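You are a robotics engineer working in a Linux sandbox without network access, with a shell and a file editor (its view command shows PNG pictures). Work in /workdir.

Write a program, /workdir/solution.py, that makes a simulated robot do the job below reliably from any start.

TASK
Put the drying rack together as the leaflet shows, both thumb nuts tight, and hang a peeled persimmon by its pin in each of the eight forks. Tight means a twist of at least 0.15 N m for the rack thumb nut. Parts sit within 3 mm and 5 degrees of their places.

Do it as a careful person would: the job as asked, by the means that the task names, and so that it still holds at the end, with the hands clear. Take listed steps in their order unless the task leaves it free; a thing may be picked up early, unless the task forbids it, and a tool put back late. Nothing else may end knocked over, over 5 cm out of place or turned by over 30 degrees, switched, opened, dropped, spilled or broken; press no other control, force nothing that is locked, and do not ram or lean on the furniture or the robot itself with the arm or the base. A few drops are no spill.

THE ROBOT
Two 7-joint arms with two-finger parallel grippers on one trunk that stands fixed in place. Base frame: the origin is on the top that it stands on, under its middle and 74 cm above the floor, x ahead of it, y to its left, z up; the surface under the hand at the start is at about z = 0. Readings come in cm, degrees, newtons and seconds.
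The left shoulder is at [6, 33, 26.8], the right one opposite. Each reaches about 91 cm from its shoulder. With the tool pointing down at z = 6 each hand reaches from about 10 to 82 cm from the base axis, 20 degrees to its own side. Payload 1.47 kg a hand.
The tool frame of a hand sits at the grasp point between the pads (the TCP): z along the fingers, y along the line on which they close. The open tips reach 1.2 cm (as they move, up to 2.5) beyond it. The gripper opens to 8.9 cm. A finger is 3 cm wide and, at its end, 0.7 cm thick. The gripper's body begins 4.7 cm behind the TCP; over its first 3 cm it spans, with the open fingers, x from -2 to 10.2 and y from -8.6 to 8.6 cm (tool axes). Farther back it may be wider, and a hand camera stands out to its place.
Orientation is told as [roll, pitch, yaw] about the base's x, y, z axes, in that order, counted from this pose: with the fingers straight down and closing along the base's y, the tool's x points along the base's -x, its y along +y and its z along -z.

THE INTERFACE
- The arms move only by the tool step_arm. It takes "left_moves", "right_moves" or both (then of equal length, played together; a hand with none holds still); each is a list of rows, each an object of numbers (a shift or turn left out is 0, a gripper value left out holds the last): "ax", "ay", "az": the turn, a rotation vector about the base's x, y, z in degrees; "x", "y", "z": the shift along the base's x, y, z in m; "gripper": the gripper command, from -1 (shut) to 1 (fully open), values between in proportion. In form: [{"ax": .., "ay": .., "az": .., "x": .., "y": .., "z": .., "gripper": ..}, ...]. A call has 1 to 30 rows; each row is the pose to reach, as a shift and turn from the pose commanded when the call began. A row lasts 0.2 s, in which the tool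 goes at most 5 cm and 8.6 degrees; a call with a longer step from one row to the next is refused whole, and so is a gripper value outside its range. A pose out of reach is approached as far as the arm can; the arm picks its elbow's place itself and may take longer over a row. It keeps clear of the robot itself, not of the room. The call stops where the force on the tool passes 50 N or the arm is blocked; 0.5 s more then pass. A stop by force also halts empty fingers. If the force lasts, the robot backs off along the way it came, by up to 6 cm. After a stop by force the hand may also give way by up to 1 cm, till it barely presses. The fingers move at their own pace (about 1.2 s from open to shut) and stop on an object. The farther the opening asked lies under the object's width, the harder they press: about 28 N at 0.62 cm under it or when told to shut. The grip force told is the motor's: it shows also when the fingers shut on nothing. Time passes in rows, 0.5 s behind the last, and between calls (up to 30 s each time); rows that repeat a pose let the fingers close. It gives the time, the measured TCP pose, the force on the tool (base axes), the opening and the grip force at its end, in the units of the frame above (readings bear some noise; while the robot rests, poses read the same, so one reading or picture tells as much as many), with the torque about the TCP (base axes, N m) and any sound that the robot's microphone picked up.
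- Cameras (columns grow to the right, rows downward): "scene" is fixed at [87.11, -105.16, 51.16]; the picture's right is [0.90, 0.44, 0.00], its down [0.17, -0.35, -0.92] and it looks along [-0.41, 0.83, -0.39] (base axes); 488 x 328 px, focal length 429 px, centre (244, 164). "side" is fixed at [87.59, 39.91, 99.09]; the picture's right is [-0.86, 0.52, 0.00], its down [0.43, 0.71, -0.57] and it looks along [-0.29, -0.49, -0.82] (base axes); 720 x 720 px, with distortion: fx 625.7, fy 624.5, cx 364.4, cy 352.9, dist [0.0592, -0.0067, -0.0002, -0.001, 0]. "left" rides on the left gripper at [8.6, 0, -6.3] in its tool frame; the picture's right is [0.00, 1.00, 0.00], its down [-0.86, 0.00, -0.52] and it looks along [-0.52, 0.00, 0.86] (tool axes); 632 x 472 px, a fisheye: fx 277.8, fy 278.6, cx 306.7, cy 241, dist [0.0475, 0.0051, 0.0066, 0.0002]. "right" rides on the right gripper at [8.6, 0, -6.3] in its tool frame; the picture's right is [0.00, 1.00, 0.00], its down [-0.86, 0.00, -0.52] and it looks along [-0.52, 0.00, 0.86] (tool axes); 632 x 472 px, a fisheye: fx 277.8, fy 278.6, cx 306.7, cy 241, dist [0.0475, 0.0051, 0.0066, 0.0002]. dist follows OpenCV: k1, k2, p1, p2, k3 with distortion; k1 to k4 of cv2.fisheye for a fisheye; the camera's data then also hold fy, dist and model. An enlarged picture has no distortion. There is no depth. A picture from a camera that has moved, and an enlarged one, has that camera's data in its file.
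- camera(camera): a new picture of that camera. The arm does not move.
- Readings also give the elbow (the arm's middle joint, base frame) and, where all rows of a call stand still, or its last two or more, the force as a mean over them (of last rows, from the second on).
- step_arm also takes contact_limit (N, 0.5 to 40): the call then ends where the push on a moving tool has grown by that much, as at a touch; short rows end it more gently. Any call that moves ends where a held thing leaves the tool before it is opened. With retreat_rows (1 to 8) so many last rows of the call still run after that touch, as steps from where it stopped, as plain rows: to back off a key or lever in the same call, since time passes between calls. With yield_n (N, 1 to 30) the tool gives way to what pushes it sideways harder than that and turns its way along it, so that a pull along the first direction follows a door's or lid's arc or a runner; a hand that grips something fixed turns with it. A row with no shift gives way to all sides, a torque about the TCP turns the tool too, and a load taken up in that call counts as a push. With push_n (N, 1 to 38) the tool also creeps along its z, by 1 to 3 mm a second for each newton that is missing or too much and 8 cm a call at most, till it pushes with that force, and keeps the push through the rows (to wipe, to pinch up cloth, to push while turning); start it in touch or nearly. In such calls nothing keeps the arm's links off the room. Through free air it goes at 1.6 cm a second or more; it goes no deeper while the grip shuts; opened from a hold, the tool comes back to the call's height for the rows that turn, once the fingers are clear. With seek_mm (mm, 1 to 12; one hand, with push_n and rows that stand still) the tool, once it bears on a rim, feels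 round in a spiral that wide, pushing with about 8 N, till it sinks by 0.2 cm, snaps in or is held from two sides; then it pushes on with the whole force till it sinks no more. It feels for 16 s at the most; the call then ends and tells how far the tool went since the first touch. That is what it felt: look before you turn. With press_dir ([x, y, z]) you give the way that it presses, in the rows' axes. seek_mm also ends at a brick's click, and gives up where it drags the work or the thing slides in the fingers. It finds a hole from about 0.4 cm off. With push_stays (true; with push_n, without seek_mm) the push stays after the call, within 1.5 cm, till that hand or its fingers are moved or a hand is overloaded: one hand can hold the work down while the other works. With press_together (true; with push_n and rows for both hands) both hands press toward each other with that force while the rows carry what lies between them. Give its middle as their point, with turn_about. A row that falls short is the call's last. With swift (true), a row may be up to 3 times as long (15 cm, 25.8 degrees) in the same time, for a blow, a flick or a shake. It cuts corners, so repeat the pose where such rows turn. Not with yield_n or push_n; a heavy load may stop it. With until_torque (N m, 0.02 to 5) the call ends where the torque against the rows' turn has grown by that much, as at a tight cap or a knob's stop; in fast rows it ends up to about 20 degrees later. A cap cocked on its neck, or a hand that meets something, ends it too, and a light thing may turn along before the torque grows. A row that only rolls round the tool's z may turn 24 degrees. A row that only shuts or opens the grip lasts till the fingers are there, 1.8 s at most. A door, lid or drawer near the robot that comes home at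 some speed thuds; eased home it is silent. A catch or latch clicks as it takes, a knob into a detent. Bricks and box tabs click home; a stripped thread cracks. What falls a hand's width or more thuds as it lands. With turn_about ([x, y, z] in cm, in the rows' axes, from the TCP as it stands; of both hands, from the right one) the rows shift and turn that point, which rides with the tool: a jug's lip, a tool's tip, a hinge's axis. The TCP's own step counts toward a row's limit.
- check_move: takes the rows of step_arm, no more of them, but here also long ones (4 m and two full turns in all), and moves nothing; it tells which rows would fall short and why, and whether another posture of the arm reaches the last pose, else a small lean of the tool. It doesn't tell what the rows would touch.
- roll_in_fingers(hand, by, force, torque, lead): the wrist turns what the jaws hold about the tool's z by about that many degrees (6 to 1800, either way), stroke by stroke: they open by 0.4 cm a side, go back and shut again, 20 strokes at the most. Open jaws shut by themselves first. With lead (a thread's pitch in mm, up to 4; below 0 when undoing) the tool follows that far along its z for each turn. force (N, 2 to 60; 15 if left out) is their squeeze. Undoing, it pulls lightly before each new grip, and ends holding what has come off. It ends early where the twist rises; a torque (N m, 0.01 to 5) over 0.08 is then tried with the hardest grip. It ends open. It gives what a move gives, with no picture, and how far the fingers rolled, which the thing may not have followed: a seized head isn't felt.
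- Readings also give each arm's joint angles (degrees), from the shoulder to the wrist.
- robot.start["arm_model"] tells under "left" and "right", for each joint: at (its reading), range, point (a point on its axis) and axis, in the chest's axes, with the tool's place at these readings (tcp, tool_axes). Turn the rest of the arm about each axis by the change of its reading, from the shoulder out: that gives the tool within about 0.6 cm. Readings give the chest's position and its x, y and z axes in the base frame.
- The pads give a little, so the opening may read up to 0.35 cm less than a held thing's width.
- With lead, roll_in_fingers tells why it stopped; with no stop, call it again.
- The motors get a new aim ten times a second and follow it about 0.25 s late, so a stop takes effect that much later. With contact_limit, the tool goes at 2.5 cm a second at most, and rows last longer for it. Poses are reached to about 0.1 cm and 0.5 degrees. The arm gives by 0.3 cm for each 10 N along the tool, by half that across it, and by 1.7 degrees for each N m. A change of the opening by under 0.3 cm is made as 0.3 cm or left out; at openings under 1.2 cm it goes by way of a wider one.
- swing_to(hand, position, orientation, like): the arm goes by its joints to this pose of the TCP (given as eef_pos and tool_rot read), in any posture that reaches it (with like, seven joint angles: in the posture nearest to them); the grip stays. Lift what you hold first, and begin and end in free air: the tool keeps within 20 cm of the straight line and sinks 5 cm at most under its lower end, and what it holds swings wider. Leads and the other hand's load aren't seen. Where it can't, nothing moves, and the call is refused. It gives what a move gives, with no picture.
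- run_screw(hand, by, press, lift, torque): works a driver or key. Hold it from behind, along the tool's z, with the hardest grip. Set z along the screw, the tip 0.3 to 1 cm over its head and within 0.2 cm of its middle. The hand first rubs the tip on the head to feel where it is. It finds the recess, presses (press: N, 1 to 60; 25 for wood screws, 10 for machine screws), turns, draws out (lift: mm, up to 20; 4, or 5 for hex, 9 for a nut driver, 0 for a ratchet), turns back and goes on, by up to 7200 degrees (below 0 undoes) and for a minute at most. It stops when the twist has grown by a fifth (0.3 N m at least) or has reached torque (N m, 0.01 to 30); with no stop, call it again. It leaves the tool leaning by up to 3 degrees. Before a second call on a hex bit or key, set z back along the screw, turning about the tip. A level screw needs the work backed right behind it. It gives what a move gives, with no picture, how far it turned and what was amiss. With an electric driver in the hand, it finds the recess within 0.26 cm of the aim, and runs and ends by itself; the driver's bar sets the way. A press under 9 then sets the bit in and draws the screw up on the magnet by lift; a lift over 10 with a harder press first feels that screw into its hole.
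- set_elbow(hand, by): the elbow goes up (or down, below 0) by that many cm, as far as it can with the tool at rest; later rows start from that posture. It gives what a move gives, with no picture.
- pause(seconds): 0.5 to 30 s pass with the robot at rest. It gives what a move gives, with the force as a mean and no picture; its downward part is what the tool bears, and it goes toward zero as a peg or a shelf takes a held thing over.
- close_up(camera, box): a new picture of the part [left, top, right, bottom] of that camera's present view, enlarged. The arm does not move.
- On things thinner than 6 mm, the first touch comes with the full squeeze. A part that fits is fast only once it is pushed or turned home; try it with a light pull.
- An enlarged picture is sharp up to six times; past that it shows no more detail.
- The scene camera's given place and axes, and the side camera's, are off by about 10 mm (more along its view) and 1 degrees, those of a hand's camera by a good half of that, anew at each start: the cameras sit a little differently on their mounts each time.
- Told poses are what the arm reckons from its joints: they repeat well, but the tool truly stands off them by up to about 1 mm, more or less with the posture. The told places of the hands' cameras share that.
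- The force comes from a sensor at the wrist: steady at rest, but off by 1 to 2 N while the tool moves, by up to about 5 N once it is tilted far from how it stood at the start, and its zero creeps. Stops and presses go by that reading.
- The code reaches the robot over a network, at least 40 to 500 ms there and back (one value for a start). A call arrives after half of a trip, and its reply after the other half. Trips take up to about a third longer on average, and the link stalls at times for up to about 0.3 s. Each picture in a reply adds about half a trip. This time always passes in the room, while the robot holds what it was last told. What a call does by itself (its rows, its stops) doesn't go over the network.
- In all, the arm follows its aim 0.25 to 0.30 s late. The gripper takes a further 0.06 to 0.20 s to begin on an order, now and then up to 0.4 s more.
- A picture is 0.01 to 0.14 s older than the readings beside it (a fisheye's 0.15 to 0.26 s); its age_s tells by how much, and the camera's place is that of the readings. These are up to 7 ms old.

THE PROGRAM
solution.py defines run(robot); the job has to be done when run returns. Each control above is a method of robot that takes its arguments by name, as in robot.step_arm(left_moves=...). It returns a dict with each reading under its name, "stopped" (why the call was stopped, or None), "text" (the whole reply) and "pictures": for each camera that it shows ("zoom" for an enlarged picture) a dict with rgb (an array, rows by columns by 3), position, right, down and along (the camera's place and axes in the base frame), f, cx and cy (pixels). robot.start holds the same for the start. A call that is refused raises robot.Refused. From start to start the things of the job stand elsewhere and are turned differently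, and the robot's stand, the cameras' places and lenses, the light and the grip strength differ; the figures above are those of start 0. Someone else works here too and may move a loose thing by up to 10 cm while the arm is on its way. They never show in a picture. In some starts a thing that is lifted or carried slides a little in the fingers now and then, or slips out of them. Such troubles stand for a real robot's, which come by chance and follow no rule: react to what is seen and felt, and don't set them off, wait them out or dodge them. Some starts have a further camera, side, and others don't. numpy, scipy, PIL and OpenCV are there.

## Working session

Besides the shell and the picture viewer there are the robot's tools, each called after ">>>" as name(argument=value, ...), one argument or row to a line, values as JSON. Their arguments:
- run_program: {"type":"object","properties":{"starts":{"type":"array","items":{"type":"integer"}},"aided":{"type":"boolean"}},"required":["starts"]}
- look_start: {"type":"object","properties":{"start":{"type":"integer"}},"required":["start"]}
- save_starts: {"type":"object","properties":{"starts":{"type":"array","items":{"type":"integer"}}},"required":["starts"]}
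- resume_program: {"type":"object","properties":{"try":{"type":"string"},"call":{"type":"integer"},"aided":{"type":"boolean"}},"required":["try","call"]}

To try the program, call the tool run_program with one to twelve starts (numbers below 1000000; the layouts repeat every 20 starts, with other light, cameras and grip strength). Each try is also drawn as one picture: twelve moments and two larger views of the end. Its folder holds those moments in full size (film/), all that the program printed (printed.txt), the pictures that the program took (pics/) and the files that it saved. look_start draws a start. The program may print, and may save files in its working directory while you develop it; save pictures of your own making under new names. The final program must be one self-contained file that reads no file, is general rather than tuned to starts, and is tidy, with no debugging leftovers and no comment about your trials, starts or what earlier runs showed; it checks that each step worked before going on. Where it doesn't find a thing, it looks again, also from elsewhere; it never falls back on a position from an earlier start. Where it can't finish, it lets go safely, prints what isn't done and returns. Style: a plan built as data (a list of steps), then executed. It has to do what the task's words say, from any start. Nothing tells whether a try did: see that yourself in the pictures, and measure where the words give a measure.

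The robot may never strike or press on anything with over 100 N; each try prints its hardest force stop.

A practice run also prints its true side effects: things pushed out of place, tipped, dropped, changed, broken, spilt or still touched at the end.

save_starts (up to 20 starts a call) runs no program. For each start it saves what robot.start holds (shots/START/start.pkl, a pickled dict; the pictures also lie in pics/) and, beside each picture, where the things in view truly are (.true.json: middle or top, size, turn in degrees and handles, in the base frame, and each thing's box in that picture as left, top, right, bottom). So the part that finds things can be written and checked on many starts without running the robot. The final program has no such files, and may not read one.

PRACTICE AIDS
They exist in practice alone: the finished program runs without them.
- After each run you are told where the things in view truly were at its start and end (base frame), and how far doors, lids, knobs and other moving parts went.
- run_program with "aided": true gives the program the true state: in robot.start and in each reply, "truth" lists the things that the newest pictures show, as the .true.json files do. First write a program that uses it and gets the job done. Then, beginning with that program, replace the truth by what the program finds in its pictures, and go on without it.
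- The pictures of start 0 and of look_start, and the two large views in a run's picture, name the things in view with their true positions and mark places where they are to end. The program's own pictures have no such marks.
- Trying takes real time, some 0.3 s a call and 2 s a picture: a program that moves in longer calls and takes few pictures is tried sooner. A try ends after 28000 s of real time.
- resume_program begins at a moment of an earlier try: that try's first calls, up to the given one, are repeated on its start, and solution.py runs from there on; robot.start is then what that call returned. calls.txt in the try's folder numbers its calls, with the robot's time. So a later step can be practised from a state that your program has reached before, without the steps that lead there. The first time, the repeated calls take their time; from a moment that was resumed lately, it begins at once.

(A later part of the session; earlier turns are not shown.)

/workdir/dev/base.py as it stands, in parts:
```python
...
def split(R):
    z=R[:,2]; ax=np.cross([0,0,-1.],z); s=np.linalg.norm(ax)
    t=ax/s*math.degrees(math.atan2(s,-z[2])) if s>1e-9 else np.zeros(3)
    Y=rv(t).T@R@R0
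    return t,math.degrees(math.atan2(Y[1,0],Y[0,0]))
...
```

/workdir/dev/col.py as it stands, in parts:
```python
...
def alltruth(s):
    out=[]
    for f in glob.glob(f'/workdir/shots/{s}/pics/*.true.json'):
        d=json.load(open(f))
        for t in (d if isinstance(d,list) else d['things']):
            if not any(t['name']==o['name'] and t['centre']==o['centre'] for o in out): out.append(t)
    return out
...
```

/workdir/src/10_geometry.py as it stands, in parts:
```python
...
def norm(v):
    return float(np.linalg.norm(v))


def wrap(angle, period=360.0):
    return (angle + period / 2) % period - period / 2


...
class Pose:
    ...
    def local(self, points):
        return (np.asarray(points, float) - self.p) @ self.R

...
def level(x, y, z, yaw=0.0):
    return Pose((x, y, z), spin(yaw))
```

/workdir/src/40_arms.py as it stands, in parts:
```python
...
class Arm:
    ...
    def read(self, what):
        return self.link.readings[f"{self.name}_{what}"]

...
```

```bash
cd /workdir; cat src/70_job.py
```

```text
# ------------------------------------------------------------------ the work

PECKS = sorted((0.11 * vec(i, j, 0) for i in range(-3, 4) for j in range(-3, 4)), key=norm)[:37]
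TIGHT_TWIST, NUT_CATCH, HEAD_OVER_FORK = 0.26, 0.52, 0.95


class Job:
    """The two arms, what they know of the scene, and what they can do in it."""

    def __init__(self, robot, places):
        self.link = Link(robot)
        self.arms = [Arm(self.link, name) for name in ("right", "left")]
        self.scene = Scene(places)
        self.hold = None
        self.vacated = []

    # -- moving and looking

    def travel(self, arm, goal):
        """Takes the arm to the goal, with the other one out of its way."""
        if arm is not self.arm:
            self.park(self.arm)
            self.arm = arm
        arm.follow(way_to(self.scene, arm, goal, self.hold) if self.scene.trays else arm.route(arm.aim, goal))

    def park(self, arm):
        self.arm = arm
        spot = vec(43.0, 46.0 * arm.side, 35.0)
        if norm(arm.aim.p - spot) > 1.0:
            self.travel(arm, arm.posed(spot))
            if abs(arm.read("joint angles")[2]) > 25.0:
                arm.unfold(spot)

    def sweep(self, arm, outlook=0):
        """Wide pictures of the arm's half of the table; each outlook takes them from other places."""
        x, yaw, ys = ((56.0, 180.0, (50.0, 28.0, 6.0)), (46.0, 180.0 + 50.0 * arm.side, (40.0, 18.0, -4.0)),
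                      (50.0, 180.0 - 70.0 * arm.side, (36.0, 16.0, 0.0)))[outlook % 3]
        views = []
        for y in ys:
            self.travel(arm, Pose(arm.within_reach([x, y * arm.side, 32.0]), tool_axes(yaw)))
            views.append(arm.wide_view())
        return views

    def survey(self, outlook=0):
        views = [view for arm in sorted(self.arms, key=lambda arm: arm is not self.arm) for view in self.sweep(arm, outlook)]
        self.scene.follow_base(views)
        self.scene.find_furniture(views)
        self.scene.find_loose(views)

    def calibrate(self, arm):
        """Finds how the hand's camera sits on its mount, from pictures of the base."""
        views = []
        for twist, offset in ((0, (0, 0, 26)), (-115, (0, 0, 21)), (-55, (-3, 5, 27)), (55, (0, 0, 20)), (115, (-3, -5, 25))):
            self.travel(arm, arm.posed(arm.within_reach(self.scene.base.p + offset), twist))
            views.append(arm.close_view(self.scene.base.at(BASE.points), 1.5))
        arm.lens.offset = Pose()
        self.scene.base, shown = calibrate(arm.lens, views, self.scene.base)
        if min(shown) < 0.45:
            raise Trouble(f"the {arm.name} camera's pictures of the base don't agree")

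    def unfold_arms(self):
        for arm in self.arms:
            x, y, _ = arm.aim.p
            arm.slide(vec(max(x, 36.0), y, 36.0))
            arm.slide(vec(43.0, 35.0 * arm.side, 36.0))
        for arm in self.arms:
            arm.unfold(vec(43.0, 46.0 * arm.side, 35.0))
            arm.grip(FULL_OPENING)

    def find_parts(self, outlook):
        views = [view for arm in self.arms for view in self.sweep(arm, outlook)]
        self.scene.find_base(views)
        for arm in reversed(self.arms):
            self.calibrate(arm)
        self.scene.find_furniture(views)
        self.scene.find_loose(views)

    def look_at(self, arm, shape, pose, but=None, border=1.0):
        """An enlarged picture of a thing, with what hides parts of it."""
        view = arm.close_view(pose.at(shape.points), border).behind(self.scene.screens(pose.p, but))
        view.screens = [(other, at) for other, at in view.screens if not (other is shape is BASE)]
        return view

    # -- taking a part

    def choose(self, place):
        """The arm and the part for this place, so that the places after it are served well too."""
        things = [thing for thing in self.scene.loose if thing.kind is place.kind]
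        if not things:
            raise Trouble(f"no loose {place.kind.name} is to be seen")
        later = self.scene.places[self.scene.places.index(place):]
        waiting = [other for other in later if other.kind is place.kind and not other.seen][:len(things)]
        costs = np.array([[[effort(self.scene, arm, thing, other) for arm in self.arms] for thing in things] for other in waiting])
        best = linear_sum_assignment(costs.min(2))[1][0]
        return self.arms[costs[0, best].argmin()], things[best]

    def inspect(self, arm, thing):
        """Finds from near how the thing lies. Gives the picture."""
        kind = thing.kind
        arm.grip(FULL_OPENING)
        self.travel(arm, vantage(self.scene, arm, kind.shape, thing.pose, thing, 8.0))
        view = self.look_at(arm, kind.shape, thing.pose, thing, 2.0)
        pose, shown = locate(kind.shape, [thing.pose, *thing.guesses], [view], RESTING)
        if shown < 0.42:
            self.scene.mistaken.append((kind, thing.middle))
            raise Trouble(f"the {kind.name} isn't where it was seen")
        thing.pose = pose
        return view

    def take(self, arm, thing, grip, opening, view):
        kind = thing.kind
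        tool = grip.tool(thing.pose)
        standoff = 1.2 + max(0.0, tip_reach(opening) - tool.local(thing.cloud)[:, 2].min())
        self.travel(arm, backed(tool, standoff))
        arm.grip(opening)
        near = self.look_at(arm, kind.shape, thing.pose, thing)
        thing.pose = self.settled(thing, [view, near])
        if support(kind.shape, thing.pose, [near]) < 0.35:
            raise Trouble(f"the {kind.name} has moved")
        tool = grip.tool(thing.pose)
        arm.go(backed(tool, standoff))
        if arm.feel(tool.p - arm.aim.p, 4.0, 0.4):
            raise Trouble(f"the fingers met something at the {kind.name}")
        arm.grip(max(0.0, grip.width - kind.pinch))
        self.scene.loose.remove(thing)
        held = arm.pose.inverse() @ thing.pose
        self.hold = Hold(arm, kind, grip, held.shifted([0.0, -held.at(grip.tips.p)[1], 0.0]))
        self.check_hold()
        if kind is RAILS:
            self.vacated.append(thing.cloud)
        arm.go(arm.aim.shifted(2.0 * UP), stride=1.0)

    def settled(self, thing, views):
        """The thing's pose from several views; one that all but stands upright on its floor is taken to."""
        shape = thing.kind.shape
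        pose = fit(shape, thing.pose, views, leeway(0.4, 4.0), (0.4, 0.25, 0.15))
        if pose.tilt < 3.5:
            floor = self.scene.floor(pose.p)
            prior = level(*pose.p[:2], floor if abs(pose.p[2] - floor) < 0.25 else pose.p[2], pose.yaw)
            pose = fit(shape, pose, views, ON_TABLE, (0.2, 0.12), prior)
        return pose

    def check_hold(self):
        hold = self.hold
        if hold.arm.squeeze < 2.0 or abs(hold.arm.opening - hold.grip.width) > 0.35:
            raise Trouble(f"the {hold.kind.name} isn't in the fingers")

    def look_in_hand(self):
        """Measures how the part sits in the fingers."""
        self.check_hold()
        hold, shape = self.hold, self.hold.kind.shape
        pose, axes = hold.now, hold.arm.pose.R
        view = hold.arm.close_view(pose.at(shape.points))
        pivot = pose.R @ hold.grip.tips.p
        swing = about(-pivot) @ np.r_[0, 0, 0, 1.5 * axes[:, 1]]
        moves = [(np.r_[0.1 * axes[:, 2], 0, 0, 0], 12), (swing, 8)]
        start, _ = search(shape, pose, [view], moves, 2.4)
        stiffness = leeway((0.1, 0.05, 0.1), (0.7, 2.0, 0.7), axes, pivot)
        fits = [fit(shape, guess, [view], stiffness) for guess in (pose, start)]
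        shown = [support(shape, found, [view]) for found in fits]
        if max(shown) < 0.3:
            raise Trouble(f"the {hold.kind.name} doesn't show in the fingers as it should")
        hold.pose = hold.arm.pose.inverse() @ fits[shown[1] > shown[0] + 0.03]

    def let_go(self, spare=1.6):
        """Opens the fingers and draws them back."""
        hold, self.hold = self.hold, None
        arm = hold.arm
        depth = tip_reach(hold.grip.width) - hold.pose.at(hold.kind.shape.cloud)[:, 2].min()
        arm.grip(hold.grip.width + spare)
        arm.go(backed(arm.aim, depth + 1.5), stride=1.0)

    def set_down(self, pose):
        hold = self.hold
        self.travel(hold.arm, hold.tool(pose.shifted(2.5 * UP)))
        self.look_in_hand()
        hold.arm.go(hold.tool(pose.shifted(1.0 * UP)), stride=1.0)
        hold.arm.feel(-2.0 * UP, 2.5, 0.15)
        self.let_go()
        self.scene.loose.append(Thing(hold.kind, pose))

    def rearrange(self, arm, thing, view):
        """Stands the thing up on a free spot that both arms reach, or at least lays it there."""
        kind = thing.kind
        options = grasps(self.scene, arm, thing, kind.top_grips + kind.other_grips)
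        for attitude, (grip, opening) in itertools.product([Pose()] + [kind.lying] * bool(kind.lying), options):
            held = grip.tool(Pose()).inverse()
            for pose in itertools.islice(landings(self.scene, arm, kind, held, attitude, self.vacated), 5):
                there, here = grip.tool(pose), grip.tool(thing.pose)
                if arm.could_go(backed(here, 4.0), here, here.shifted(6.0 * UP), there.shifted(6.0 * UP), there):
                    self.take(arm, thing, grip, opening, view)
                    self.set_down(pose)
                    return
        raise Trouble(f"there is no way to take the {kind.name} as it lies")

    def fetch(self, place):
        """Takes a part for the place, after standing it up or handing it on where it has to be."""
        for _ in range(5):
            if self.hold:
                return
            arm, thing = self.choose(place)
            view = self.inspect(arm, thing)
            options = [(grip, opening) for grip, opening in grasps(self.scene, arm, thing, place.kind.top_grips)
                       if seats(self.scene, arm, place, grip.tool(Pose()).inverse())]
            if options and thing.pose.tilt < 30.0:
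                self.take(arm, thing, *options[0], view)
            else:
                self.rearrange(arm, thing, view)
        raise Trouble(f"the {place.kind.name} doesn't come to lie well")

    # -- placing a part

    def present(self, place):
        """Brings a part to where it is put in from, and measures it there. Gives its seat in the base's frame."""
        self.fetch(place)
        hold = self.hold
        options = seats(self.scene, hold.arm, place, hold.pose)
        if not options:
            raise Trouble(f"the {hold.arm.name} hand doesn't reach {place.name}")
        self.travel(hold.arm, hold.tool(self.scene.base @ options[0].shifted(place.approach)))
        self.look_in_hand()
        return options[0]

    def measure(self, shape, pose, points, stiffness, but=None):
        """The pose of a thing beyond the part in hand, from a picture of some of its points."""
        hold = self.hold
        screens = [(other, at) for other, at in self.scene.screens(pose.p, but) if other is not shape]
        view = hold.arm.close_view(pose.at(points)).behind(screens + [(hold.kind.shape, hold.now)])
        pose, shown = locate(shape, [pose], [view], stiffness, 0.6, 1.0, (0.25, 0.15, 0.1))
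        if shown < 0.35:
            raise Trouble("the rack isn't where it was seen")
        return pose

    def touch(self, pose, above=0.35, below=0.9):
        """Lowers the part from over the pose till it touches. Gives the height that it got to."""
        arm, start = self.hold.arm, self.hold.tool(pose.shifted(above * UP))
        arm.go(arm.aim.shifted(max(0.0, start.p[2] - arm.aim.p[2]) * UP), start, stride=1.0)
        arm.feel(-(above + below) * UP, 3.0, 0.1)
        self.check_hold()
        return self.hold.now.p[2]

    def feel_rim(self, pose, aside):
        """The pose at the height at which the part, held a little aside, meets the rim."""
        height = self.touch(pose.shifted(aside), 1.0, 0.8)
        if height < pose.p[2] - 0.6:
            raise Trouble("the part meets nothing where it should")
        return pose.shifted((height - pose.p[2]) * UP)

    def peck(self, rim, sink, below=0.9):
        """Tries the part at spots round the rim pose; yields each at which it goes deeper by sink."""
        for offset in PECKS:
            spot = rim.shifted(self.hold.arm.aim.R @ offset * [1, 1, 0])
            if self.touch(spot, below=below) < rim.p[2] - sink:
                yield spot
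        raise Trouble(f"the {self.hold.kind.name} doesn't go in")

    def press_down(self, height):
        """Presses lightly, giving way sideways. Gives whether the part got down to that height."""
        for _ in range(3):
            before = self.hold.now.p[2]
            self.hold.arm.step([STILL] * 15, push_n=6.0, yield_n=1.0)
            self.check_hold()
            if before - self.hold.now.p[2] < 0.1 or self.hold.now.p[2] < height + 0.08:
                break
        return self.hold.now.p[2] < height + 0.2

    def leave(self, place, pose):
        place.seen = self.scene.base.inverse() @ pose
        self.let_go()

    def set_post(self, place):
        seat, scene = self.present(place), self.scene
        socket = place.seat + [[x, y, 1.5] for x in (-4, 4) for y in (-4, 4)]
        scene.base = self.measure(BASE, scene.base, socket, leeway((0.5, 0.5, 0.03), (0.1, 0.1, 0.7)))
        depth = SOCKET_TOP - BASE_TOP
        rim = self.feel_rim((scene.base @ seat).shifted(depth * UP), 0.7 * self.arm.aim.R[:, 1])
        for _ in self.peck(rim, 0.1):
            if self.press_down(rim.p[2] - depth):
                return self.leave(place, scene.base @ seat)

    def lay_rail(self, place):
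        """Tilts the rail a little, so that its holes find the studs one after the other."""
        seat, scene = self.present(place), self.scene
        scene.base = self.measure(BASE, scene.base, BASE.points, leeway((0.5, 0.5, 0.03), (0.1, 0.1, 1.5)))
        flat, depth, dip = scene.base @ seat, POST_LENGTH - POST_WOOD, 0.3
        tilted = flat.nudged(np.r_[(depth + dip) * UP, flat.R[:, 1] * math.degrees(dip / POST_PITCH)])
        rim = self.feel_rim(tilted, 0.9 * flat.R[:, 0])
        first = next(self.peck(rim, dip, 2 * dip + 0.8))
        if self.hold.now.p[2] > rim.p[2] - 3 * dip:
            first = next(self.peck(first.shifted(-2 * dip * UP), dip, 0.8))
        self.arm.go(self.hold.tool(Pose([*first.p[:2], self.hold.now.p[2]], flat.R)))
        self.arm.feel(-depth * UP, 4.0, 0.2)
        if not self.press_down(rim.p[2] - dip - depth):
            raise Trouble("the rail doesn't go down on the posts")
        self.leave(place, flat)

    def rail_pose(self, points):
        """The mounted rail, measured past the part in hand about those of its points."""
        place, = self.scene.placed(RAILS)
        pose = self.scene.base @ place.seen
        stiffness = leeway((0.3, 0.3, 0.04), (1.0, 0.2, 1.0), pose.R)
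        pose = self.measure(RAIL, pose, place.seen.local(points), stiffness, place)
        place.seen = self.scene.base.inverse() @ pose
        return pose

    def start_nut(self, place):
        seat, scene = self.present(place), self.scene
        rail = self.rail_pose(place.seat + [[x, y, 0] for x in (-5, 5) for y in (-5, 5)])
        hole = min((rail.at([x, 0.0, RAIL_THICK]) for x in (-POST_PITCH, POST_PITCH)), key=lambda p: norm(p - scene.base.at(place.seat)))
        tip = Pose(hole + (POST_LENGTH - POST_WOOD - RAIL_THICK) * UP, (scene.base @ seat).R)
        rim = self.feel_rim(tip, 0.6 * self.arm.aim.R[:, 1])
        next(self.peck(rim, 0.3))
        self.arm.go(self.hold.tool(Pose([*hole[:2], self.hold.now.p[2]], tip.R)))
        self.leave(place, tip.shifted(-NUT_CATCH * UP))

    def stroke(self, arm):
        """Turns the nut by half a turn, slowly once it bears. Gives whether it got tight."""
        start, zero = arm.aim, arm.read("ft_torque")[2]
        if not arm.roll(180.0, 22.5, until_torque=0.08):
            return False
        while (left := wrap(arm.aim.yaw - start.yaw + 90.0) + 90.0) > 1.0:
            if abs(arm.read("ft_torque")[2] - zero) > TIGHT_TWIST:
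                return True
            arm.roll(min(left, 4.0), 2.0)
        return False

    def tighten(self, place):
        arm = self.arm if self.arm.spare_reach(self.arm.posed(self.scene.base.at(place.seat) + 8.0 * UP)) > 0.8 else self.arms[0]
        self.confirm(place, arm)
        grip = min(NUTS.top_grips[:8], key=lambda grip: abs(arm.twist(grip.tool(self.scene.base @ place.seen)) - 90.0))
        home = grip.tool(self.scene.base @ place.seen)
        self.travel(arm, backed(home, 2.5))
        arm.grip(NUT_FLATS + 1.4)
        if arm.feel(home.p - arm.aim.p, 4.0, 0.4):
            raise Trouble("the fingers met something at the nut")
        for _ in range(20):
            arm.go(grip.tool(self.scene.base @ place.seen))
            arm.grip(0.0)
            if abs(arm.opening - NUT_FLATS) > 0.3:
                raise Trouble("the nut isn't between the fingers")
            start = arm.aim
            tight = self.stroke(arm)
            arm.grip(NUT_FLATS + 1.4)
            if tight:
                place.seen = Pose([*place.seen.p[:2], place.seat[2]], spin(arm.aim.yaw - start.yaw) @ place.seen.R)
                arm.go(backed(arm.aim, 3.0), stride=1.0)
                return self.confirm(place, arm)
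            arm.roll(-180.0, 22.5)
            place.seen.p[2] = max(place.seat[2], place.seen.p[2] - NUT_PITCH / 2)
        raise Trouble("the nut doesn't get tight")

    def hang(self, place):
        """Slides the pin into the fork with its head over the fork's lips, and lowers it."""
        seat, scene = self.present(place), self.scene
        rail = self.rail_pose([place.seat + [x, y, FRUIT_HEIGHT] for x in (-9, 9) for y in (-4, 2)])
        hold, arm = self.hold, self.arm
        forks = [rail.at([x, y, FORK_TOP]) for x in FORK_PLACES for y in (-FORK_SEAT, FORK_SEAT)]
        fork = min(forks, key=lambda p: norm((p - scene.base.at(place.seat))[:2]))
        outward = rail.R[:, 1] * np.sign(rail.local(fork)[1])
        hung = Pose(fork - (FRUIT_HEIGHT - HEAD_THICK) * UP, (scene.base @ seat).R)
        raised = hung.shifted(HEAD_OVER_FORK * rail.R[:, 2])
        arm.go(hold.tool(raised.shifted(4.5 * outward)), stride=1.0)
        arm.feel(-4.5 * outward, 2.5, 0.3)
        self.check_hold()
        if (hold.now.p - hung.p) @ outward > 0.4:
            arm.go(arm.aim.shifted(3.5 * outward), stride=1.0)
            raise Trouble("the pin doesn't slide into the fork")
        arm.feel(-HEAD_OVER_FORK * UP, 1.5, 0.1)
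        self.leave(place, hung)

    def confirm(self, place, arm):
        """Looks whether the part sits in its place, and notes how."""
        scene, shape = self.scene, place.kind.shape
        for height in (7.0, 12.0):
            pose = scene.base @ place.seen
            arm.grip(FULL_OPENING)
            self.travel(arm, vantage(scene, arm, shape, pose, place, height))
            view = self.look_at(arm, shape, pose, place)
            found, shown = locate(shape, [pose], [view], leeway((0.3, 0.3, 0.04), (1.5, 1.5, 5.0)), 0.8)
            if shown > 0.35 and norm(found.p - pose.p) < 0.9:
                place.seen = scene.base.inverse() @ found
                return
        place.seen = None
        raise Trouble(f"the {place.kind.name} doesn't sit in {place.name}")

    def mount(self, place, put):
        if not place.seen:
            put(self, place)
        self.confirm(place, self.arm)

    # -- when something went wrong

    def back_off(self):
        """Raises the working hand, and opens it if it holds nothing."""
        arm = self.arm
        if self.hold:
            try:
                self.check_hold()
            except Trouble:
                self.hold = None
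        if not self.hold and arm.opening < 3.0:
            arm.grip(arm.opening + 1.4)
        if arm.aim.p[2] < EMPTY_HAND_HEIGHT:
            arm.feel(4.0 * UP, 8.0)

    def put_aside(self):
        hold = self.hold
        for attitude in [Pose()] + [hold.kind.lying] * bool(hold.kind.lying):
            for pose in itertools.islice(landings(self.scene, hold.arm, hold.kind, hold.pose, attitude, self.vacated), 1):
                return self.set_down(pose)
        raise Trouble(f"there is no spot for the {hold.kind.name}")

    def recover(self, attempt):
        self.back_off()
        if self.hold and attempt % 2:
            self.put_aside()
        if not self.hold:
            self.survey(attempt // 2)
```

```bash
cd /workdir; cat dev/devtools.py dev/trace.py dev/lib.py dev/col.py dev/ds.py dev/det.py; ls runs; nproc; free -g; ls shots/0 shots/0/pics
```

```text
import pickle as _pk, builtins as _bi, time as _tm, traceback as _tb
np.set_printoptions(suppress=True,precision=2,linewidth=220)
LOG=[]; NCALL=[0]; TRUTH={}; _F=open('log.txt','w'); _T0=_tm.time()
def note(*a): _bi.print(NCALL[0],*a,file=_F,flush=True)
_call=Link.call
def _logged(self,control,**a):
    r=_call(self,control,**a); NCALL[0]+=1
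    if r.get('pictures'):
        key=a.get('camera'); pics={k:{**{x:y for x,y in p.items() if x!='rgb'},'png':cv2.imencode('.png',np.asarray(p['rgb']))[1]} for k,p in r['pictures'].items()}
        LOG.append((NCALL[0],key,{'pictures':pics,'truth':r.get('truth')},{k:v for k,v in self.readings.items() if k not in('pictures','truth','text')}))
    if r.get('truth'): TRUTH['now']=r['truth']
    extra=[l for l in r['text'].split('\n') if not l.startswith(('left_','right_','left joints','right joints','chest','time_s'))]
    extra=[l.replace('changed by as much as was asked; the commanded pose now lies on the row\'s line, as far along as the tool got','(touch)') for l in extra]
    if control not in('camera','close_up') and extra: note('   [%s]'%control,' | '.join(extra)[:300])
    return r
Link.call=_logged
def show(a,tag=''):
    note(tag,a.name[0],a.read('eef_pos'),a.read('tool_rot'),'F',a.read('contact_force'),'T',a.read('ft_torque'),'o',a.opening,'g',a.read('gripper_force'),'q',[round(q) for q in a.read('joint angles')])
def dump(): _pk.dump(LOG,open('log.pkl','wb'))
def fixed(link,cam,P,half):
    v=View(link.robot.start['pictures'][cam] if cam in link.robot.start['pictures'] else link.call('camera',camera=cam)['pictures'][cam],Lens()); u=np.clip(v.project(np.array(P,float)),half,v.size-half)
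    return link.call('close_up',camera=cam,box=[int(x) for x in (*(u-half),*(u+half))])
def truth(name): return [t for t in TRUTH.get('now',[]) if name in t['name']]
def _fmt(p): return f"{p.p} y{p.yaw:.1f} t{p.tilt:.1f}"
def _wrap(obj,name,after):
    f=getattr(obj,name) if not isinstance(obj,dict) else obj[name]
    def g(*a,**k):
        r=f(*a,**k); after(r,*a,**k); return r
    if isinstance(obj,dict): obj[name]=g
    else: setattr(obj,name,g)
_NAMES={BASE:'base',POST:'post',RAIL:'rail',NUT:'nut',FRUIT:'fruit',TRAY:'tray',LEAFLET:'leaflet'}
_QUIET=[0]; FITS=[]
def _quiet(name):
    f=getattr(Scene,name)
    def g(*a,**k):
        _QUIET[0]+=1
        try: return f(*a,**k)
        finally: _QUIET[0]-=1
    setattr(Scene,name,g)
for _n in ('find_loose','find_furniture','agrees_with'): _quiet(_n)
_wrap(globals(),'locate',lambda r,shape,guesses,views,*a,**k: _QUIET[0] or (note('locate',_NAMES.get(shape),_fmt(r[0]),f'sup {r[1]:.2f}','moved',r[0].p-guesses[0].p),FITS.append((NCALL[0],_NAMES.get(shape),r[0].p,r[0].R))))
_wrap(globals(),'calibrate',lambda r,lens,*a: (note('calib',_fmt(r[0]),np.round(r[1],2),lens.offset.offset_from(Pose())),FITS.append((NCALL[0],'lens',lens.offset.p,lens.offset.R))))
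_wrap(Scene,'find_loose',lambda r,s,*a,**k: note('loose',' | '.join(f"{t.kind.name[:4]} {np.round(t.middle,1)} t{t.pose.tilt:.0f} m{t.merit:.2f}" for t in s.loose)))
_wrap(Job,'settled',lambda r,j,t,v: (note('settled',t.kind.name,_fmt(r),'sup',[round(support(t.kind.shape,r,[x]),2) for x in v]),FITS.append((NCALL[0],_NAMES[t.kind.shape],r.p,r.R))))
_wrap(Job,'take',lambda r,j,a,t,g,o,v: show(a,f'took {t.kind.name} open {o}'))
_lih=Job.look_in_hand
def _lih2(j):
    b=j.hold.pose; _lih(j); h=j.hold; d=h.pose.offset_from(b); d[:3]=h.pose.at(h.grip.tips.p)-b.at(h.grip.tips.p)
    note('in hand',h.kind.name,'change',d,'o',h.arm.opening,'g',h.arm.squeeze); FITS.append((NCALL[0],_NAMES[h.kind.shape],h.now.p,h.now.R))
Job.look_in_hand=_lih2
_wrap(Job,'touch',lambda r,j,pose,*a,**k: note('touch',f'{r-pose.p[2]:.2f}','z',f'{r:.2f}','in base',j.scene.base.local(j.hold.now.p)[:2],'F',j.arm.force))
_wrap(Job,'press_down',lambda r,j,h: note('pressed',r,f'{j.hold.now.p[2]-h:.2f}',j.scene.base.local(j.hold.now.p)))
_wrap(Job,'stroke',lambda r,j,a: r and show(a,'tight'))
_lv=Job.leave
def _lv2(j,place,pose): show(j.arm,'leave'); note('   held at',j.scene.base.local(j.hold.now.p)-place.seat); _lv(j,place,pose)
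Job.leave=_lv2
_wrap(Job,'confirm',lambda r,j,p,a: note('CONFIRMED',p.name,p.seen.p-p.seat,f't{p.seen.tilt:.1f}','time',j.link.readings['time_s']))
_TI=Trouble.__init__
def _ti(self,*a): note('TROUBLE',*a); Exception.__init__(self,*a)
Trouble.__init__=_ti
_run=run
def run(robot):
    try: _run(robot)
    except Exception: note(_tb.format_exc()); raise
    finally: note('real',round(_tm.time()-_T0),'cpu',round(_tm.process_time())); dump(); _pk.dump(FITS,open('fits.pkl','wb'))
import glob,pickle,sys,os
sys.path.insert(0,'/workdir/dev')
for _f in sorted(glob.glob('/workdir/src/*.py')):
    exec(compile(open(_f).read(),_f,'exec'))
from mont import mont
np.set_printoptions(suppress=True,precision=3,linewidth=200)
def loadlog(run,start='*'):
    L=pickle.load(open(glob.glob(f'/workdir/runs/{run:03d}_start{start}/log.pkl')[0],'rb')); out={}
    for n,c,r,st in L:
        p=dict(list(r['pictures'].values())[0]); p['cam']=c; p['n']=n; p['st']=st; p['zoom']='zoom' in r['pictures']; p['truth']=r.get('truth'); out[n]=p
        if 'png' in p: p['rgb']=cv2.imdecode(p.pop('png'),1)
    return out
def draw(view,items,im=None,sc=1):
    if im is None: im=cv2.resize(view.rgb[:,:,::-1],None,fx=sc,fy=sc,interpolation=cv2.INTER_CUBIC).copy()
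    for shape,pose in items:
        i=shape.visible(pose.local(view.eye.p)); P=pose.at(shape.points[i]); P=P[view.clear(P)]
        for u in (view.project(P)+0.5)*sc-0.5: cv2.circle(im,(int(round(u[0]*16)),int(round(u[1]*16))),14,(255,255,0),-1,cv2.LINE_AA,4)
    return im
def paramfit(build,par,free,pose,V,spans=(0.3,0.2,0.12,0.1),dof=(0,1,5)):
    from scipy.optimize import least_squares
    from scipy.spatial import cKDTree
    par=dict(par)
    for span in spans:
        s=build(**par); T=cKDTree(s.points); S=[]
        for v in V:
            p,n,w=Traces(v,s,pose,span).planes()
            if len(p): S.append((v,T.query(p)[1],n,w))
        D=[]
        for k in free:
            for e in (1e-4,-1e-4):
                q=build(**{**par,k:par[k]+e})
                if len(q.points)==len(s.points): D.append((q.points-s.points)/e); break
        D=np.array(D)
        def tw(x):
            t=np.zeros(6); t[list(dof)]=x[:len(dof)]; return t
        def res(x):
            P=pose.nudged(tw(x)).at(s.points+np.tensordot(x[len(dof):],D,1))
            return np.concatenate([(v.eye.local(P[i])*n).sum(1)*np.sqrt(w) for v,i,n,w in S]+[x*0.01])
        r=least_squares(res,np.zeros(len(dof)+len(free)),loss='cauchy',f_scale=0.025)
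        pose=pose.nudged(tw(r.x))
        for k,d in zip(free,r.x[len(dof):]): par[k]+=d
    print({k:round(float(par[k]),3) for k in free},pose.p,round(pose.yaw,2),'med',np.median(abs(r.fun)).round(4),len(r.fun))
    return par,pose

def toolpose(d,c): return Pose(d[c+'_eef_pos'],Rotation.from_euler('xyz',d[c+'_tool_rot'],degrees=True).as_matrix()@TOOL_DOWN)
def mkview(p,lens): return View(p,lens,[(hand_screen(round(p['st'][p['cam']+'_opening'],1)),toolpose(p['st'],p['cam']))])
exec(open('/workdir/dev/lib.py').read())
import json
def alltruth(s):
    out=[]
    for f in glob.glob(f'/workdir/shots/{s}/pics/*.true.json'):
        d=json.load(open(f))
        for t in (d if isinstance(d,list) else d['things']):
            if not any(t['name']==o['name'] and t['centre']==o['centre'] for o in out): out.append(t)
    return out
rows={}
for s in range(20):
    d=pickle.load(open(f'shots/{s}/start.pkl','rb')); T=alltruth(s)
    for cam in ('left','right'):
        v=View(d['pictures'][cam],Lens()); im=v.smooth(0.7)[0]
        def add(k,P):
            P=np.array(P,float).reshape(-1,3); P=P[v.shows(P)&(v.project(P)[:,1]<290)]
            if len(P): rows.setdefault(k,[]).append(np.r_[s,np.median(v.sample(im,P[None])[0],0)])
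        for t in T:
            c=np.array(t['centre']); n=t['name']; p=level(*c[:2],t.get('foot_top_z',[0])[0],t.get('yaw',0))
            if 'peeled' in n: add('orange',[c+[x,y,-1.2] for x,y in ring(1.5,8)])
            if 'nut' in n: add('red',[c+[x,y,0.5] for x,y in ring(0.6,8)])
            if n=='rack post': add('post',[c+[0,0,z] for z in (-3,-2,-1,0,1,2)])
            if n=='fork rail': add('rail',p.at([[x,0,1.6] for x in (-6,-3,0,3,6)])); add('green',p.at([[x,y,.5] for x in FORK_PLACES for y in (-3,3)]))
            if 'base' in n: add('basewood',p.at([[x,0,2] for x in (-3,0,3)])); add('steel',p.at([[x,5,2] for x in (-3,0,3)])); add('steel',p.at([[x,-5,2] for x in (-3,0,3)]))
            if n=='fork rail tray': add('tray',p.at([[x,y,.5] for x in (-3,0) for y in (-10,0,10)]))
            if 'leaflet' in n: add('leaf',[[c[0]+x,c[1]+y,13-1.5*x] for x in (-3,0,3) for y in range(-18,19,4)])
        add('table',[[x,y,0] for x in (34,35,70,71) for y in range(-50,30,4)])
        add('basket',[[45,48,1],[44,44,1]])
for k,r in rows.items():
    r=np.array(r); c=r[:,1:]+8; u=np.log(c[:,0]/c[:,1]); w=np.log(c[:,1]/c[:,2])
    print(f'{k:9s}',len(r),'R/G',np.percentile(u,[2,10,50,90,98]).round(2),'G/B',np.percentile(w,[2,10,50,90,98]).round(2),'max',np.percentile(r[:,1:].max(1),[2,50,98]).round())
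exec(open('/workdir/dev/col.py').read().split('rows={}')[0])
import time
def dataset(run,s):
    L=loadlog(run,s); lens={'left':Lens(),'right':Lens()}; V={c:[] for c in lens}; W=[]
    for n,p in L.items():
        if p['cam'] in lens: (V[p['cam']] if p['zoom'] else W).append(mkview(p,lens[p['cam']]))
    _,x,y,yaw=Overhead(W[:3]).find(BASE_PATTERN,1)[0]; base=level(x,y,0,yaw); info=[]
    for c in ('right','left'):
        base,sup=calibrate(lens[c],V[c][:5],base); info.append((c,base.p,round(base.yaw,2),np.round(sup,2),lens[c].offset.offset_from(Pose())))
    return W[:6],V,base,info
exec(open('/workdir/dev/col.py').read().split('rows={}')[0])
import time
def toolpose(d,c): return Pose(d[c+'_eef_pos'],Rotation.from_euler('xyz',d[c+'_tool_rot'],degrees=True).as_matrix()@TOOL_DOWN)
def report(tag,found,T,period):
    out=[]; hit=0
    for sc,x,y,yaw in found:
        t=min(T,key=lambda t:math.hypot(t['centre'][0]-x,t['centre'][1]-y),default=None); e=math.hypot(t['centre'][0]-x,t['centre'][1]-y) if t else 99
        if e<2: hit+=1; out.append((sc,e,abs(wrap(yaw-t['yaw']-(90 if tag=='T' else 0),period)) if period else 0))
    miss=[f'{sc:.2f}@{x:.0f},{y:.0f}' for sc,x,y,yaw in found if not any(math.hypot(t['centre'][0]-x,t['centre'][1]-y)<2 for t in T)]
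    o=np.array(out or [(0,0,0)])
    return f"{tag}{hit}/{len(T)} {o[:,0].min():.2f} e{o[:,1].max():.1f}"+(f" a{o[:,2].max():.0f}" if period else '')+(' FP '+' '.join(miss[:2]) if miss else '')
def evaluate(s,views,T):
    t0=time.time(); o=Overhead(views); g=lambda n:[t for t in T if t['name']==n or (n[0]=='*' and n[1:] in t['name'])]
    lf=o.find(LEAFLET_PATTERN,1); r=[report('L',lf,g('*leaflet'),360)]
    if lf:
        for v in views: v.screens.append((LEAFLET,level(lf[0][1],lf[0][2],0,lf[0][3])))
        o=Overhead(views)
    for tag,p,n,name,per in (('B',BASE_PATTERN,2,'*base',180),('T',TRAY_PATTERN,3,'*tray',180),('R',RAIL_PATTERN,2,'fork rail',180),('P',STANDING_POST_PATTERN,4,'rack post',0),('N',NUT_PATTERN,4,'*nut',0),('F',FRUIT_PATTERN,10,'*peeled',0)):
        r.append(report(tag,o.find(p,n),g(name),per))
    print(s,' | '.join(r),f'{time.time()-t0:.1f}s'); return o
if __name__=='__main__':
  for s in range(0,20,2):
    d=pickle.load(open(f'/workdir/shots/{s}/start.pkl','rb'))
    evaluate(s,[View(d['pictures'][c],Lens(),[(hand_screen(8.9),toolpose(d,c))]) for c in ('left','right')],alltruth(s))
002_start1
003_start1
004_start2
005_start2
006_start2
007_start2
008_start2
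009_start2
010_start22
010_start42
011_start22
012_start22
013_start22
014_start22
015_start22
016_start0
016_start16
016_start17
016_start3
016_start8
017_start2
018_start22
2
               total        used        free      shared  buff/cache   available
Mem:               3           0           3           0           0           3
Swap:              0           0           0
shots/0:
pics
start.pkl

shots/0/pics:
000_left.json
000_left.png
000_left.true.json
000_right.json
000_right.png
000_right.true.json
000_scene.json
000_scene.png
000_scene.true.json
000_side.json
000_side.png
000_side.true.json
```

View /workdir/start0/pics/000_side.png

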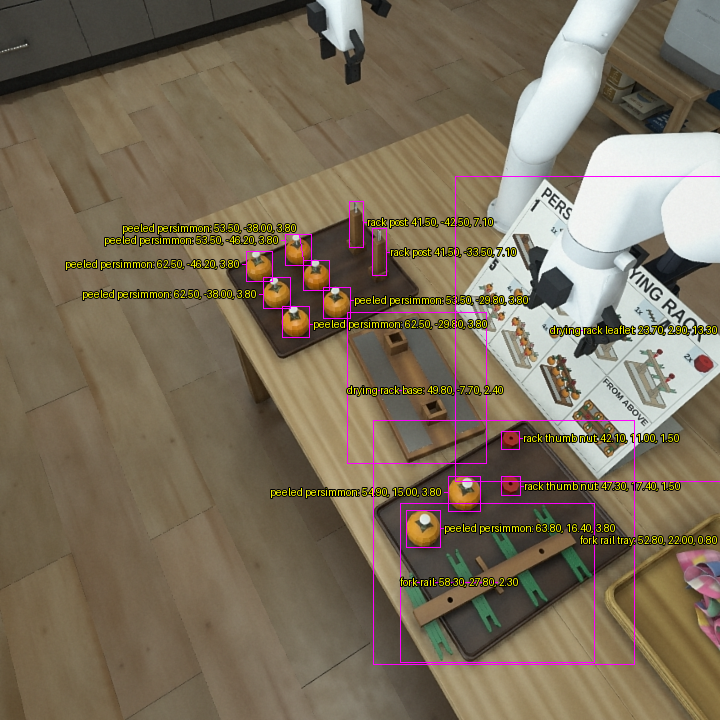

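```bash
cd /workdir; grep -n -E "tight|torque" runs/018_start22/log.txt | cut -c1-260 | head -20; tail -5 runs/018_start22/printed.txt; ls runs/018_start22; grep -h -i -E "nut" runs/018_start22/*.txt | grep -v "^[0-9]" | head -10 | cut -c1-300; grep -l -i "torque" runs/*/printed.txt
```

```text
68:225    [step_arm] stopped in row 2 (right hand): the torque grew by the amount asked; the commanded pose is now the measured one
69:231 tight r [59.77, -5.02, 17.37] [0.3, -0.8, -82.6] F [0.4, 0.3, 0.4] T [-0.09, 0.01, 0.32] o 2.6 g 27.6 q [-9, 39, 51, 85, -32, 71, -51]
91:354    [step_arm] stopped in row 2 (right hand): the torque grew by the amount asked; the commanded pose is now the measured one
92:362 tight r [43.82, -4.08, 17.31] [0.2, -0.2, -87.8] F [0.4, 0.9, 0.0] T [-0.03, 0.06, 0.41] o 2.6 g 26.3 q [-24, 10, 64, 121, -12, 55, -46]
a thumb nut at the second stud: the thumb nut has moved
calls.txt
film
film.png
fits.pkl
log.pkl
log.txt
pics
printed.txt
solution.py
a thumb nut at the second stud: the thumb nut has moved
runs/002_start1/printed.txt
runs/011_start22/printed.txt
runs/015_start22/printed.txt
```

```bash
cd /workdir; python3 - <<'E'
exec(open('/workdir/dev/col.py').read().split('rows={}')[0])
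T=alltruth(0); print(T[0]); print({t['name'] for t in T})
for s in range(20):
    T=alltruth(s); tr=[t for t in T if 'tray' in t['name']]
    out=[]
    for t in T:
        if t['name']=='rack post':
            k=min(tr,key=lambda k:norm(np.subtract(k['centre'],t['centre'])[:2])); out.append((k['name'][:9],level(*k['centre'],k['yaw']).local(t['centre'])[:2].round(1).tolist(),round(wrap(t['yaw']-k['yaw'],90))))
    print(s,out)
E
```

```text
{'name': 'drying rack base', 'centre': [49.8, -7.7, 2.4], 'size': [28.0, 15.0, 4.8], 'yaw': 82.0, 'tilt': 0, 'foot_top_z': [0.0, 4.8], 'box': [347, 312, 486, 463]}
{'peeled persimmon', 'fork rail', 'drying rack leaflet', 'drying rack base', 'fork rail tray', 'rack thumb nut', 'rack post'}
0 [('fork rail', [-64.3, 12.4], -1), ('fork rail', [-55.3, 12.3], -1)]
1 [('persimmon', [-4.5, 11.0], 0), ('persimmon', [4.5, 11.0], 0)]
2 [('fork rail', [-64.7, 11.7], -1), ('fork rail', [-55.7, 11.6], -1)]
3 [('persimmon', [-4.5, 11.0], 0), ('persimmon', [4.5, 11.0], 0)]
4 [('fork rail', [-64.9, 9.1], -1), ('fork rail', [-55.9, 9.0], -1)]
5 [('fork rail', [-64.8, 9.2], 2), ('fork rail', [-55.8, 9.6], 2)]
6 [('fork rail', [-63.5, 9.8], 1), ('fork rail', [-54.5, 10.0], 1)]
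7 [('fork rail', [-63.9, 8.7], 4), ('fork rail', [-54.9, 9.3], 4)]
8 [('fork rail', [-63.6, 11.3], -7), ('fork rail', [-54.6, 10.2], -7)]
9 [('persimmon', [-4.5, 11.0], 0), ('persimmon', [4.5, 11.0], 0)]
10 [('fork rail', [-63.8, 10.7], -4), ('fork rail', [-54.9, 10.1], -4)]
11 [('fork rail', [-63.8, 10.2], 0), ('fork rail', [-54.8, 10.2], 0)]
12 [('fork rail', [-64.9, 11.8], 1), ('fork rail', [-55.9, 11.9], 1)]
13 [('fork rail', [-65.2, 9.0], 3), ('fork rail', [-56.2, 9.5], 3)]
14 [('fork rail', [-65.9, 8.9], 3), ('fork rail', [-56.9, 9.4], 3)]
15 [('fork rail', [-63.9, 14.7], -3), ('fork rail', [-54.9, 14.2], -3)]
16 [('fork rail', [-64.5, 11.0], 0), ('fork rail', [-55.5, 11.0], 0)]
17 [('fork rail', [-64.4, 11.0], -3), ('fork rail', [-55.4, 10.5], -3)]
18 [('persimmon', [-4.5, 11.1], 0), ('persimmon', [4.5, 11.0], 0)]
19 [('fork rail', [-65.7, 12.1], 0), ('fork rail', [-56.7, 12.2], 0)]
```

```bash
cd /workdir; sed -n 60,72p runs/018_start22/log.txt | cut -c1-220; grep -n -E "^(22[3-9]|23[0-2]|35[2-9]|36[0-3])[ .:]" runs/018_start22/calls.txt | cut -c1-200; tail -40 runs/015_start22/printed.txt | cut -c1-200
```

```text
150    [step_arm] stopped in row 11 (right hand): the force on the tool (touch)
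150 touch -0.55 z 14.70 in base [-8.1  -0.02] F [0.1 0.8 0.9]
151 leave r [59.7, -5.16, 17.66] [0.2, -1.1, -139.1] F [0.5, 2.1, 0.2] T [0.12, -0.02, 0.03] o 2.6 g 26.8 q [-4, 37, 44, 84, -26, 71, 2]
151    held at [-0.12  0.07  0.62]
156 locate nut [59.79 -5.11 14.69] y40.5 t0.1 sup 0.60 moved [-0.02  0.01  0.01]
156 CONFIRMED the first stud [-0.15  0.05  0.57] t0.1 time 311.8
159 locate nut [59.79 -5.08 14.7 ] y40.8 t0.1 sup 0.60 moved [-0.    0.03  0.01]
159 CONFIRMED the first stud [-0.14  0.02  0.58] t0.0 time 315.4
225    [step_arm] stopped in row 2 (right hand): the torque grew by the amount asked; the commanded pose is now the measured one
231 tight r [59.77, -5.02, 17.37] [0.3, -0.8, -82.6] F [0.4, 0.3, 0.4] T [-0.09, 0.01, 0.32] o 2.6 g 27.6 q [-9, 39, 51, 85, -32, 71, -51]
236 locate nut [59.84 -5.07 14.12] y8.5 t0.1 sup 0.60 moved [0.05 0.01 0.  ]
236 CONFIRMED the first stud [-0.19  0.01  0.  ] t0.0 time 444.5
239 locate nut [39.73 12.28  0.56] y6.8 t0.1 sup 0.64 moved [ 0.17  0.04 -0.04]
223:223 427.5 s step_arm
224:224 429.0 s step_arm
225:225 430.0 s step_arm
226:226 431.1 s step_arm
227:227 432.1 s step_arm
228:228 433.2 s step_arm
229:229 434.2 s step_arm
230:230 435.3 s step_arm
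231:231 436.4 s step_arm
232:232 437.6 s step_arm
352:352 665.7 s step_arm
353:353 667.1 s step_arm
354:354 668.1 s step_arm
355:355 669.2 s step_arm
356:356 670.3 s step_arm
357:357 671.3 s step_arm
358:358 672.4 s step_arm
359:359 673.5 s step_arm
360:360 674.5 s step_arm
361:361 675.6 s step_arm
362:362 676.8 s step_arm
363:363 678.0 s step_arm
foot [ 8.   -0.01  2.03]
peck 0 [0.05 0.04 4.61]
27 pushed r [59.81, -5.04, 12.9] [0.0, -0.1, 176.7] F [-1.6, -0.7, 7.4] T [-0.09, 0.19, 0.0] o 2.0 g 26.7 q [16, 32, 14, 90, -9, 59, 36]
foot [-8.03 -0.03  2.01]
peck 0 [ 0.   -0.01 14.52]
rail at [-0.04 -0.   12.53]
peck 0 [-0.02 -0.01 14.66]
52 on l [43.83, -3.96, 17.86] [-0.2, -0.1, -138.8] F [-0.7, 0.0, 0.4] T [-0.06, 0.03, 0.0] o 2.6 g 26.8 q [26, 15, 19, 108, -6, 59, 89]
53 stroke 180 l [43.88, -4.06, 17.85] [0.4, 0.3, 41.2] F [-0.6, -1.3, -0.6] T [-0.29, 0.0, 0.01] o 2.6 g 26.8 q [8, 18, 40, 107, -13, 60, -85]
68 stroke 720 l [43.81, -3.98, 17.76] [-0.1, 0.4, 41.1] F [0.0, -0.4, 0.0] T [-0.1, -0.09, 0.0] o 2.6 g 27.3 q [7, 18, 41, 108, -13, 59, -85]
83 stroke 1261 l [43.79, -3.97, 17.56] [-0.6, -0.2, 41.0] F [-2.2, -0.3, 0.4] T [-0.07, 0.25, 0.01] o 2.6 g 26.5 q [9, 17, 38, 109, -13, 58, -86]
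98 stroke 1801 l [43.85, -3.92, 17.43] [-0.9, -0.1, 41.0] F [-2.4, -0.5, 0.3] T [-0.1, 0.21, 0.02] o 2.6 g 26.8 q [7, 17, 40, 109, -13, 57, -85]
   [108 step_arm] stopped in row 29 (left hand): the torque grew by the amount asked; the commanded pose is now the measured one
108 stroke 2152 l [43.77, -3.91, 17.35] [-1.1, -0.1, 51.2] F [-1.9, -0.2, 0.6] T [-0.1, 0.04, -0.06] o 2.6 g 26.7 q [9, 17, 39, 110, -13, 57, -76]
-131.4 0.03 2.6 | -134.6 0.03 2.6 | -137.4 0.05 2.6 | -140.7 0.04 2.6 | -143.6 0.04 2.6 | -146.4 0.04 2.6 | -149.4 0.06 2.6 | -152.4 0.11 2.6 | -155.6 0.11 2.6 | -158.4 0.12 2.6 | -161.4 0.13 2.6 | -1
124 open l [43.79, -3.93, 17.39] [-1.0, -0.1, 9.4] F [0.2, 0.4, -0.3] T [-0.07, 0.03, 0.0] o 3.8 g 0.1 q [3, 18, 45, 109, -15, 58, -116]
[([43.8, -3.9, 15.0], -56.0, 0), ([39.6, 12.3, 1.5], -151.0, 0)] [([51.8, -4.5, 2.4], 176.0, 0)] [([51.8, -4.4, 13.3], 176.0, 0)] [([59.8, -4.9, 8.6], 86.0, 0), ([43.8, -3.9, 8.6], 85.0, 0)]
peck 0 [ 0.05  0.05 14.67]
136 on l [59.85, -4.98, 17.95] [0.1, -0.3, -138.6] F [-0.2, 0.6, 0.3] T [-0.04, 0.0, -0.01] o 2.6 g 27.4 q [16, 45, 32, 65, -23, 75, 87]
137 stroke 180 l [59.83, -5.01, 17.93] [0.4, 0.6, 41.5] F [-0.6, 0.0, -0.5] T [-0.05, 0.06, 0.01] o 2.6 g 27.1 q [5, 55, 58, 62, -44, 83, -84]
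152 stroke 720 l [59.81, -4.95, 17.81] [-0.1, 1.1, 41.1] F [-1.6, 2.0, 0.7] T [0.17, 0.31, 0.01] o 2.6 g 27.1 q [4, 55, 59, 64, -44, 82, -84]
167 stroke 1261 l [59.81, -4.91, 17.7] [-0.3, 2.7, 41.1] F [-0.4, 1.9, -0.3] T [0.2, 0.17, 0.01] o 2.6 g 26.8 q [3, 56, 60, 63, -43, 82, -85]
182 stroke 1801 l [59.76, -4.99, 17.51] [-0.2, 2.6, 41.2] F [-1.9, 1.6, -0.3] T [0.17, 0.24, 0.01] o 2.6 g 27.0 q [3, 57, 61, 63, -45, 83, -84]
   [192 step_arm] stopped in row 28 (left hand): the torque grew by the amount asked; the commanded pose is now the measured one
192 stroke 2142 l [59.79, -5.02, 17.47] [0.3, 3.1, 60.7] F [0.3, 0.1, 0.1] T [-0.08, 0.0, -0.04] o 2.6 g 26.9 q [3, 55, 59, 64, -42, 81, -66]
-122.1 0.03 2.6 | -125.0 0.02 2.6 | -128.1 0.02 2.6 | -131.0 0.03 2.6 | -134.1 0.05 2.6 | -137.0 0.04 2.6 | -140.0 0.06 2.6 | -142.8 0.03 2.6 | -145.8 0.06 2.6 | -148.9 0.06 2.6 | -152.1 0.07 2.6 | -1
224 open l [59.75, -4.93, 17.42] [0.1, 3.2, -29.4] F [-0.4, 0.3, -0.3] T [-0.05, -0.05, -0.02] o 3.76 g 0.0 q [6, 61, 66, 57, -52, 91, -154]
[([43.8, -3.8, 15.0], -56.0, 0), ([59.7, -5.0, 15.0], -126.0, 0)] [([51.8, -4.4, 2.4], 176.0, 0)] [([51.8, -4.3, 13.3], 176.0, 0), ([52.1, 22.4, 0.8], 91.0, 0)] [([59.7, -5.0, 8.6], 83.0, 0), ([43.8, 
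open 1.24 1.08 27.2 [ 0.   0.4 -0.8]
open 1.24 0.96 27.5 [ 0.2  0.4 -0.5]
open 1.28 1.16 26.7 [-0.1  0.7 -0.7]
open 1.32 1.16 26.9 [ 0.1  0.6 -0.6]
open 1.44 1.44 6.3 [-0.1  0.8 -0.8]
276 shut r [53.52, -29.77, 8.81] [0.0, 0.1, 179.7] F [0.1, 0.5, 0.1] T [-0.08, 0.0, 0.01] o 1.48 g 8.0 q [3, 13, 1, 126, 0, 41, 4]
277 lift r [53.5, -29.77, 16.85] [0.0, 0.1, 179.7] F [-0.1, 0.7, -0.8] T [-0.11, -0.02, 0.01] o 1.48 g 7.6 q [3, 5, 1, 121, 0, 54, 4]
278 before r [47.28, -11.68, 15.84] [0.0, 0.0, -94.1] F [-0.1, 0.4, -0.7] T [-0.07, -0.02, 0.02] o 1.48 g 7.0 q [14, 4, 14, 124, -1, 52, -58]
281 in r [47.31, -11.47, 15.88] [0.0, 0.0, -94.1] F [0.3, 0.7, -0.5] T [-0.12, 0.03, 0.02] o 1.48 g 7.7 q [14, 4, 14, 124, -1, 52, -57]
284 down r [47.36, -11.48, 15.8] [0.0, 0.0, -94.2] F [0.2, 0.7, -0.1] T [-0.11, 0.02, 0.02] o 1.48 g 7.7 q [14, 4, 14, 124, -1, 52, -57]
[ 3.92  7.26 13.69]
[([62.5, -46.2, 3.8], 90.0, 0), ([62.6, -37.8, 3.8], 132.0, 0), ([66.9, -21.9, 3.3], 16.0, 0), ([53.5, -46.2, 3.8], -166.0, 0), ([53.6, -37.9, 3.8], -125.0, 0), ([46.3, -17.5, 2.1], -14.0, 116), ([62.
```

```bash
cd /workdir; grep -E "^-1[23][0-9]\.[0-9] 0" runs/015_start22/printed.txt
```

```text
-131.4 0.03 2.6 | -134.6 0.03 2.6 | -137.4 0.05 2.6 | -140.7 0.04 2.6 | -143.6 0.04 2.6 | -146.4 0.04 2.6 | -149.4 0.06 2.6 | -152.4 0.11 2.6 | -155.6 0.11 2.6 | -158.4 0.12 2.6 | -161.4 0.13 2.6 | -164.1 0.17 2.6 | -167.2 0.22 2.6 | -170.0 0.27 2.6 | 123 held l [43.7, -3.92, 17.38] [-1.0, -0.1, 9.7] F [-1.0, 0.8, -0.2] T [-0.03, -0.05, 0.18] o 2.6 g 27.2 q [4, 18, 45, 109, -14, 58, -116]
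-122.1 0.03 2.6 | -125.0 0.02 2.6 | -128.1 0.02 2.6 | -131.0 0.03 2.6 | -134.1 0.05 2.6 | -137.0 0.04 2.6 | -140.0 0.06 2.6 | -142.8 0.03 2.6 | -145.8 0.06 2.6 | -148.9 0.06 2.6 | -152.1 0.07 2.6 | -154.9 0.11 2.6 | -157.9 0.12 2.6 | -160.8 0.21 2.6 | -164.0 0.21 2.6 | -166.6 0.19 2.6 | -169.7 0.21 2.6 | -172.6 0.3 2.6 | -175.6 0.26 2.6 | -178.5 0.34 2.6 | 178.6 0.33 2.6 | 175.4 0.38 2.6 | 172.6 0.39 2.6 | 169.6 0.4 2.6 | 166.7 0.45 2.64 | 163.6 0.36 2.64 | 160.5 0.31 2.68 | 157.4 0.32 2.72 | 154.4 0.27 2.76 | 151.3 0.26 2.76 | 223 held l [59.79, -5.05, 17.42] [0.1, 3.2, -28.8] F [0.0, -0.6, -0.4] T [-0.04, -0.01, 0.17] o 2.76 g 26.6 q [6, 62, 66, 56, -52, 91, -153]
```

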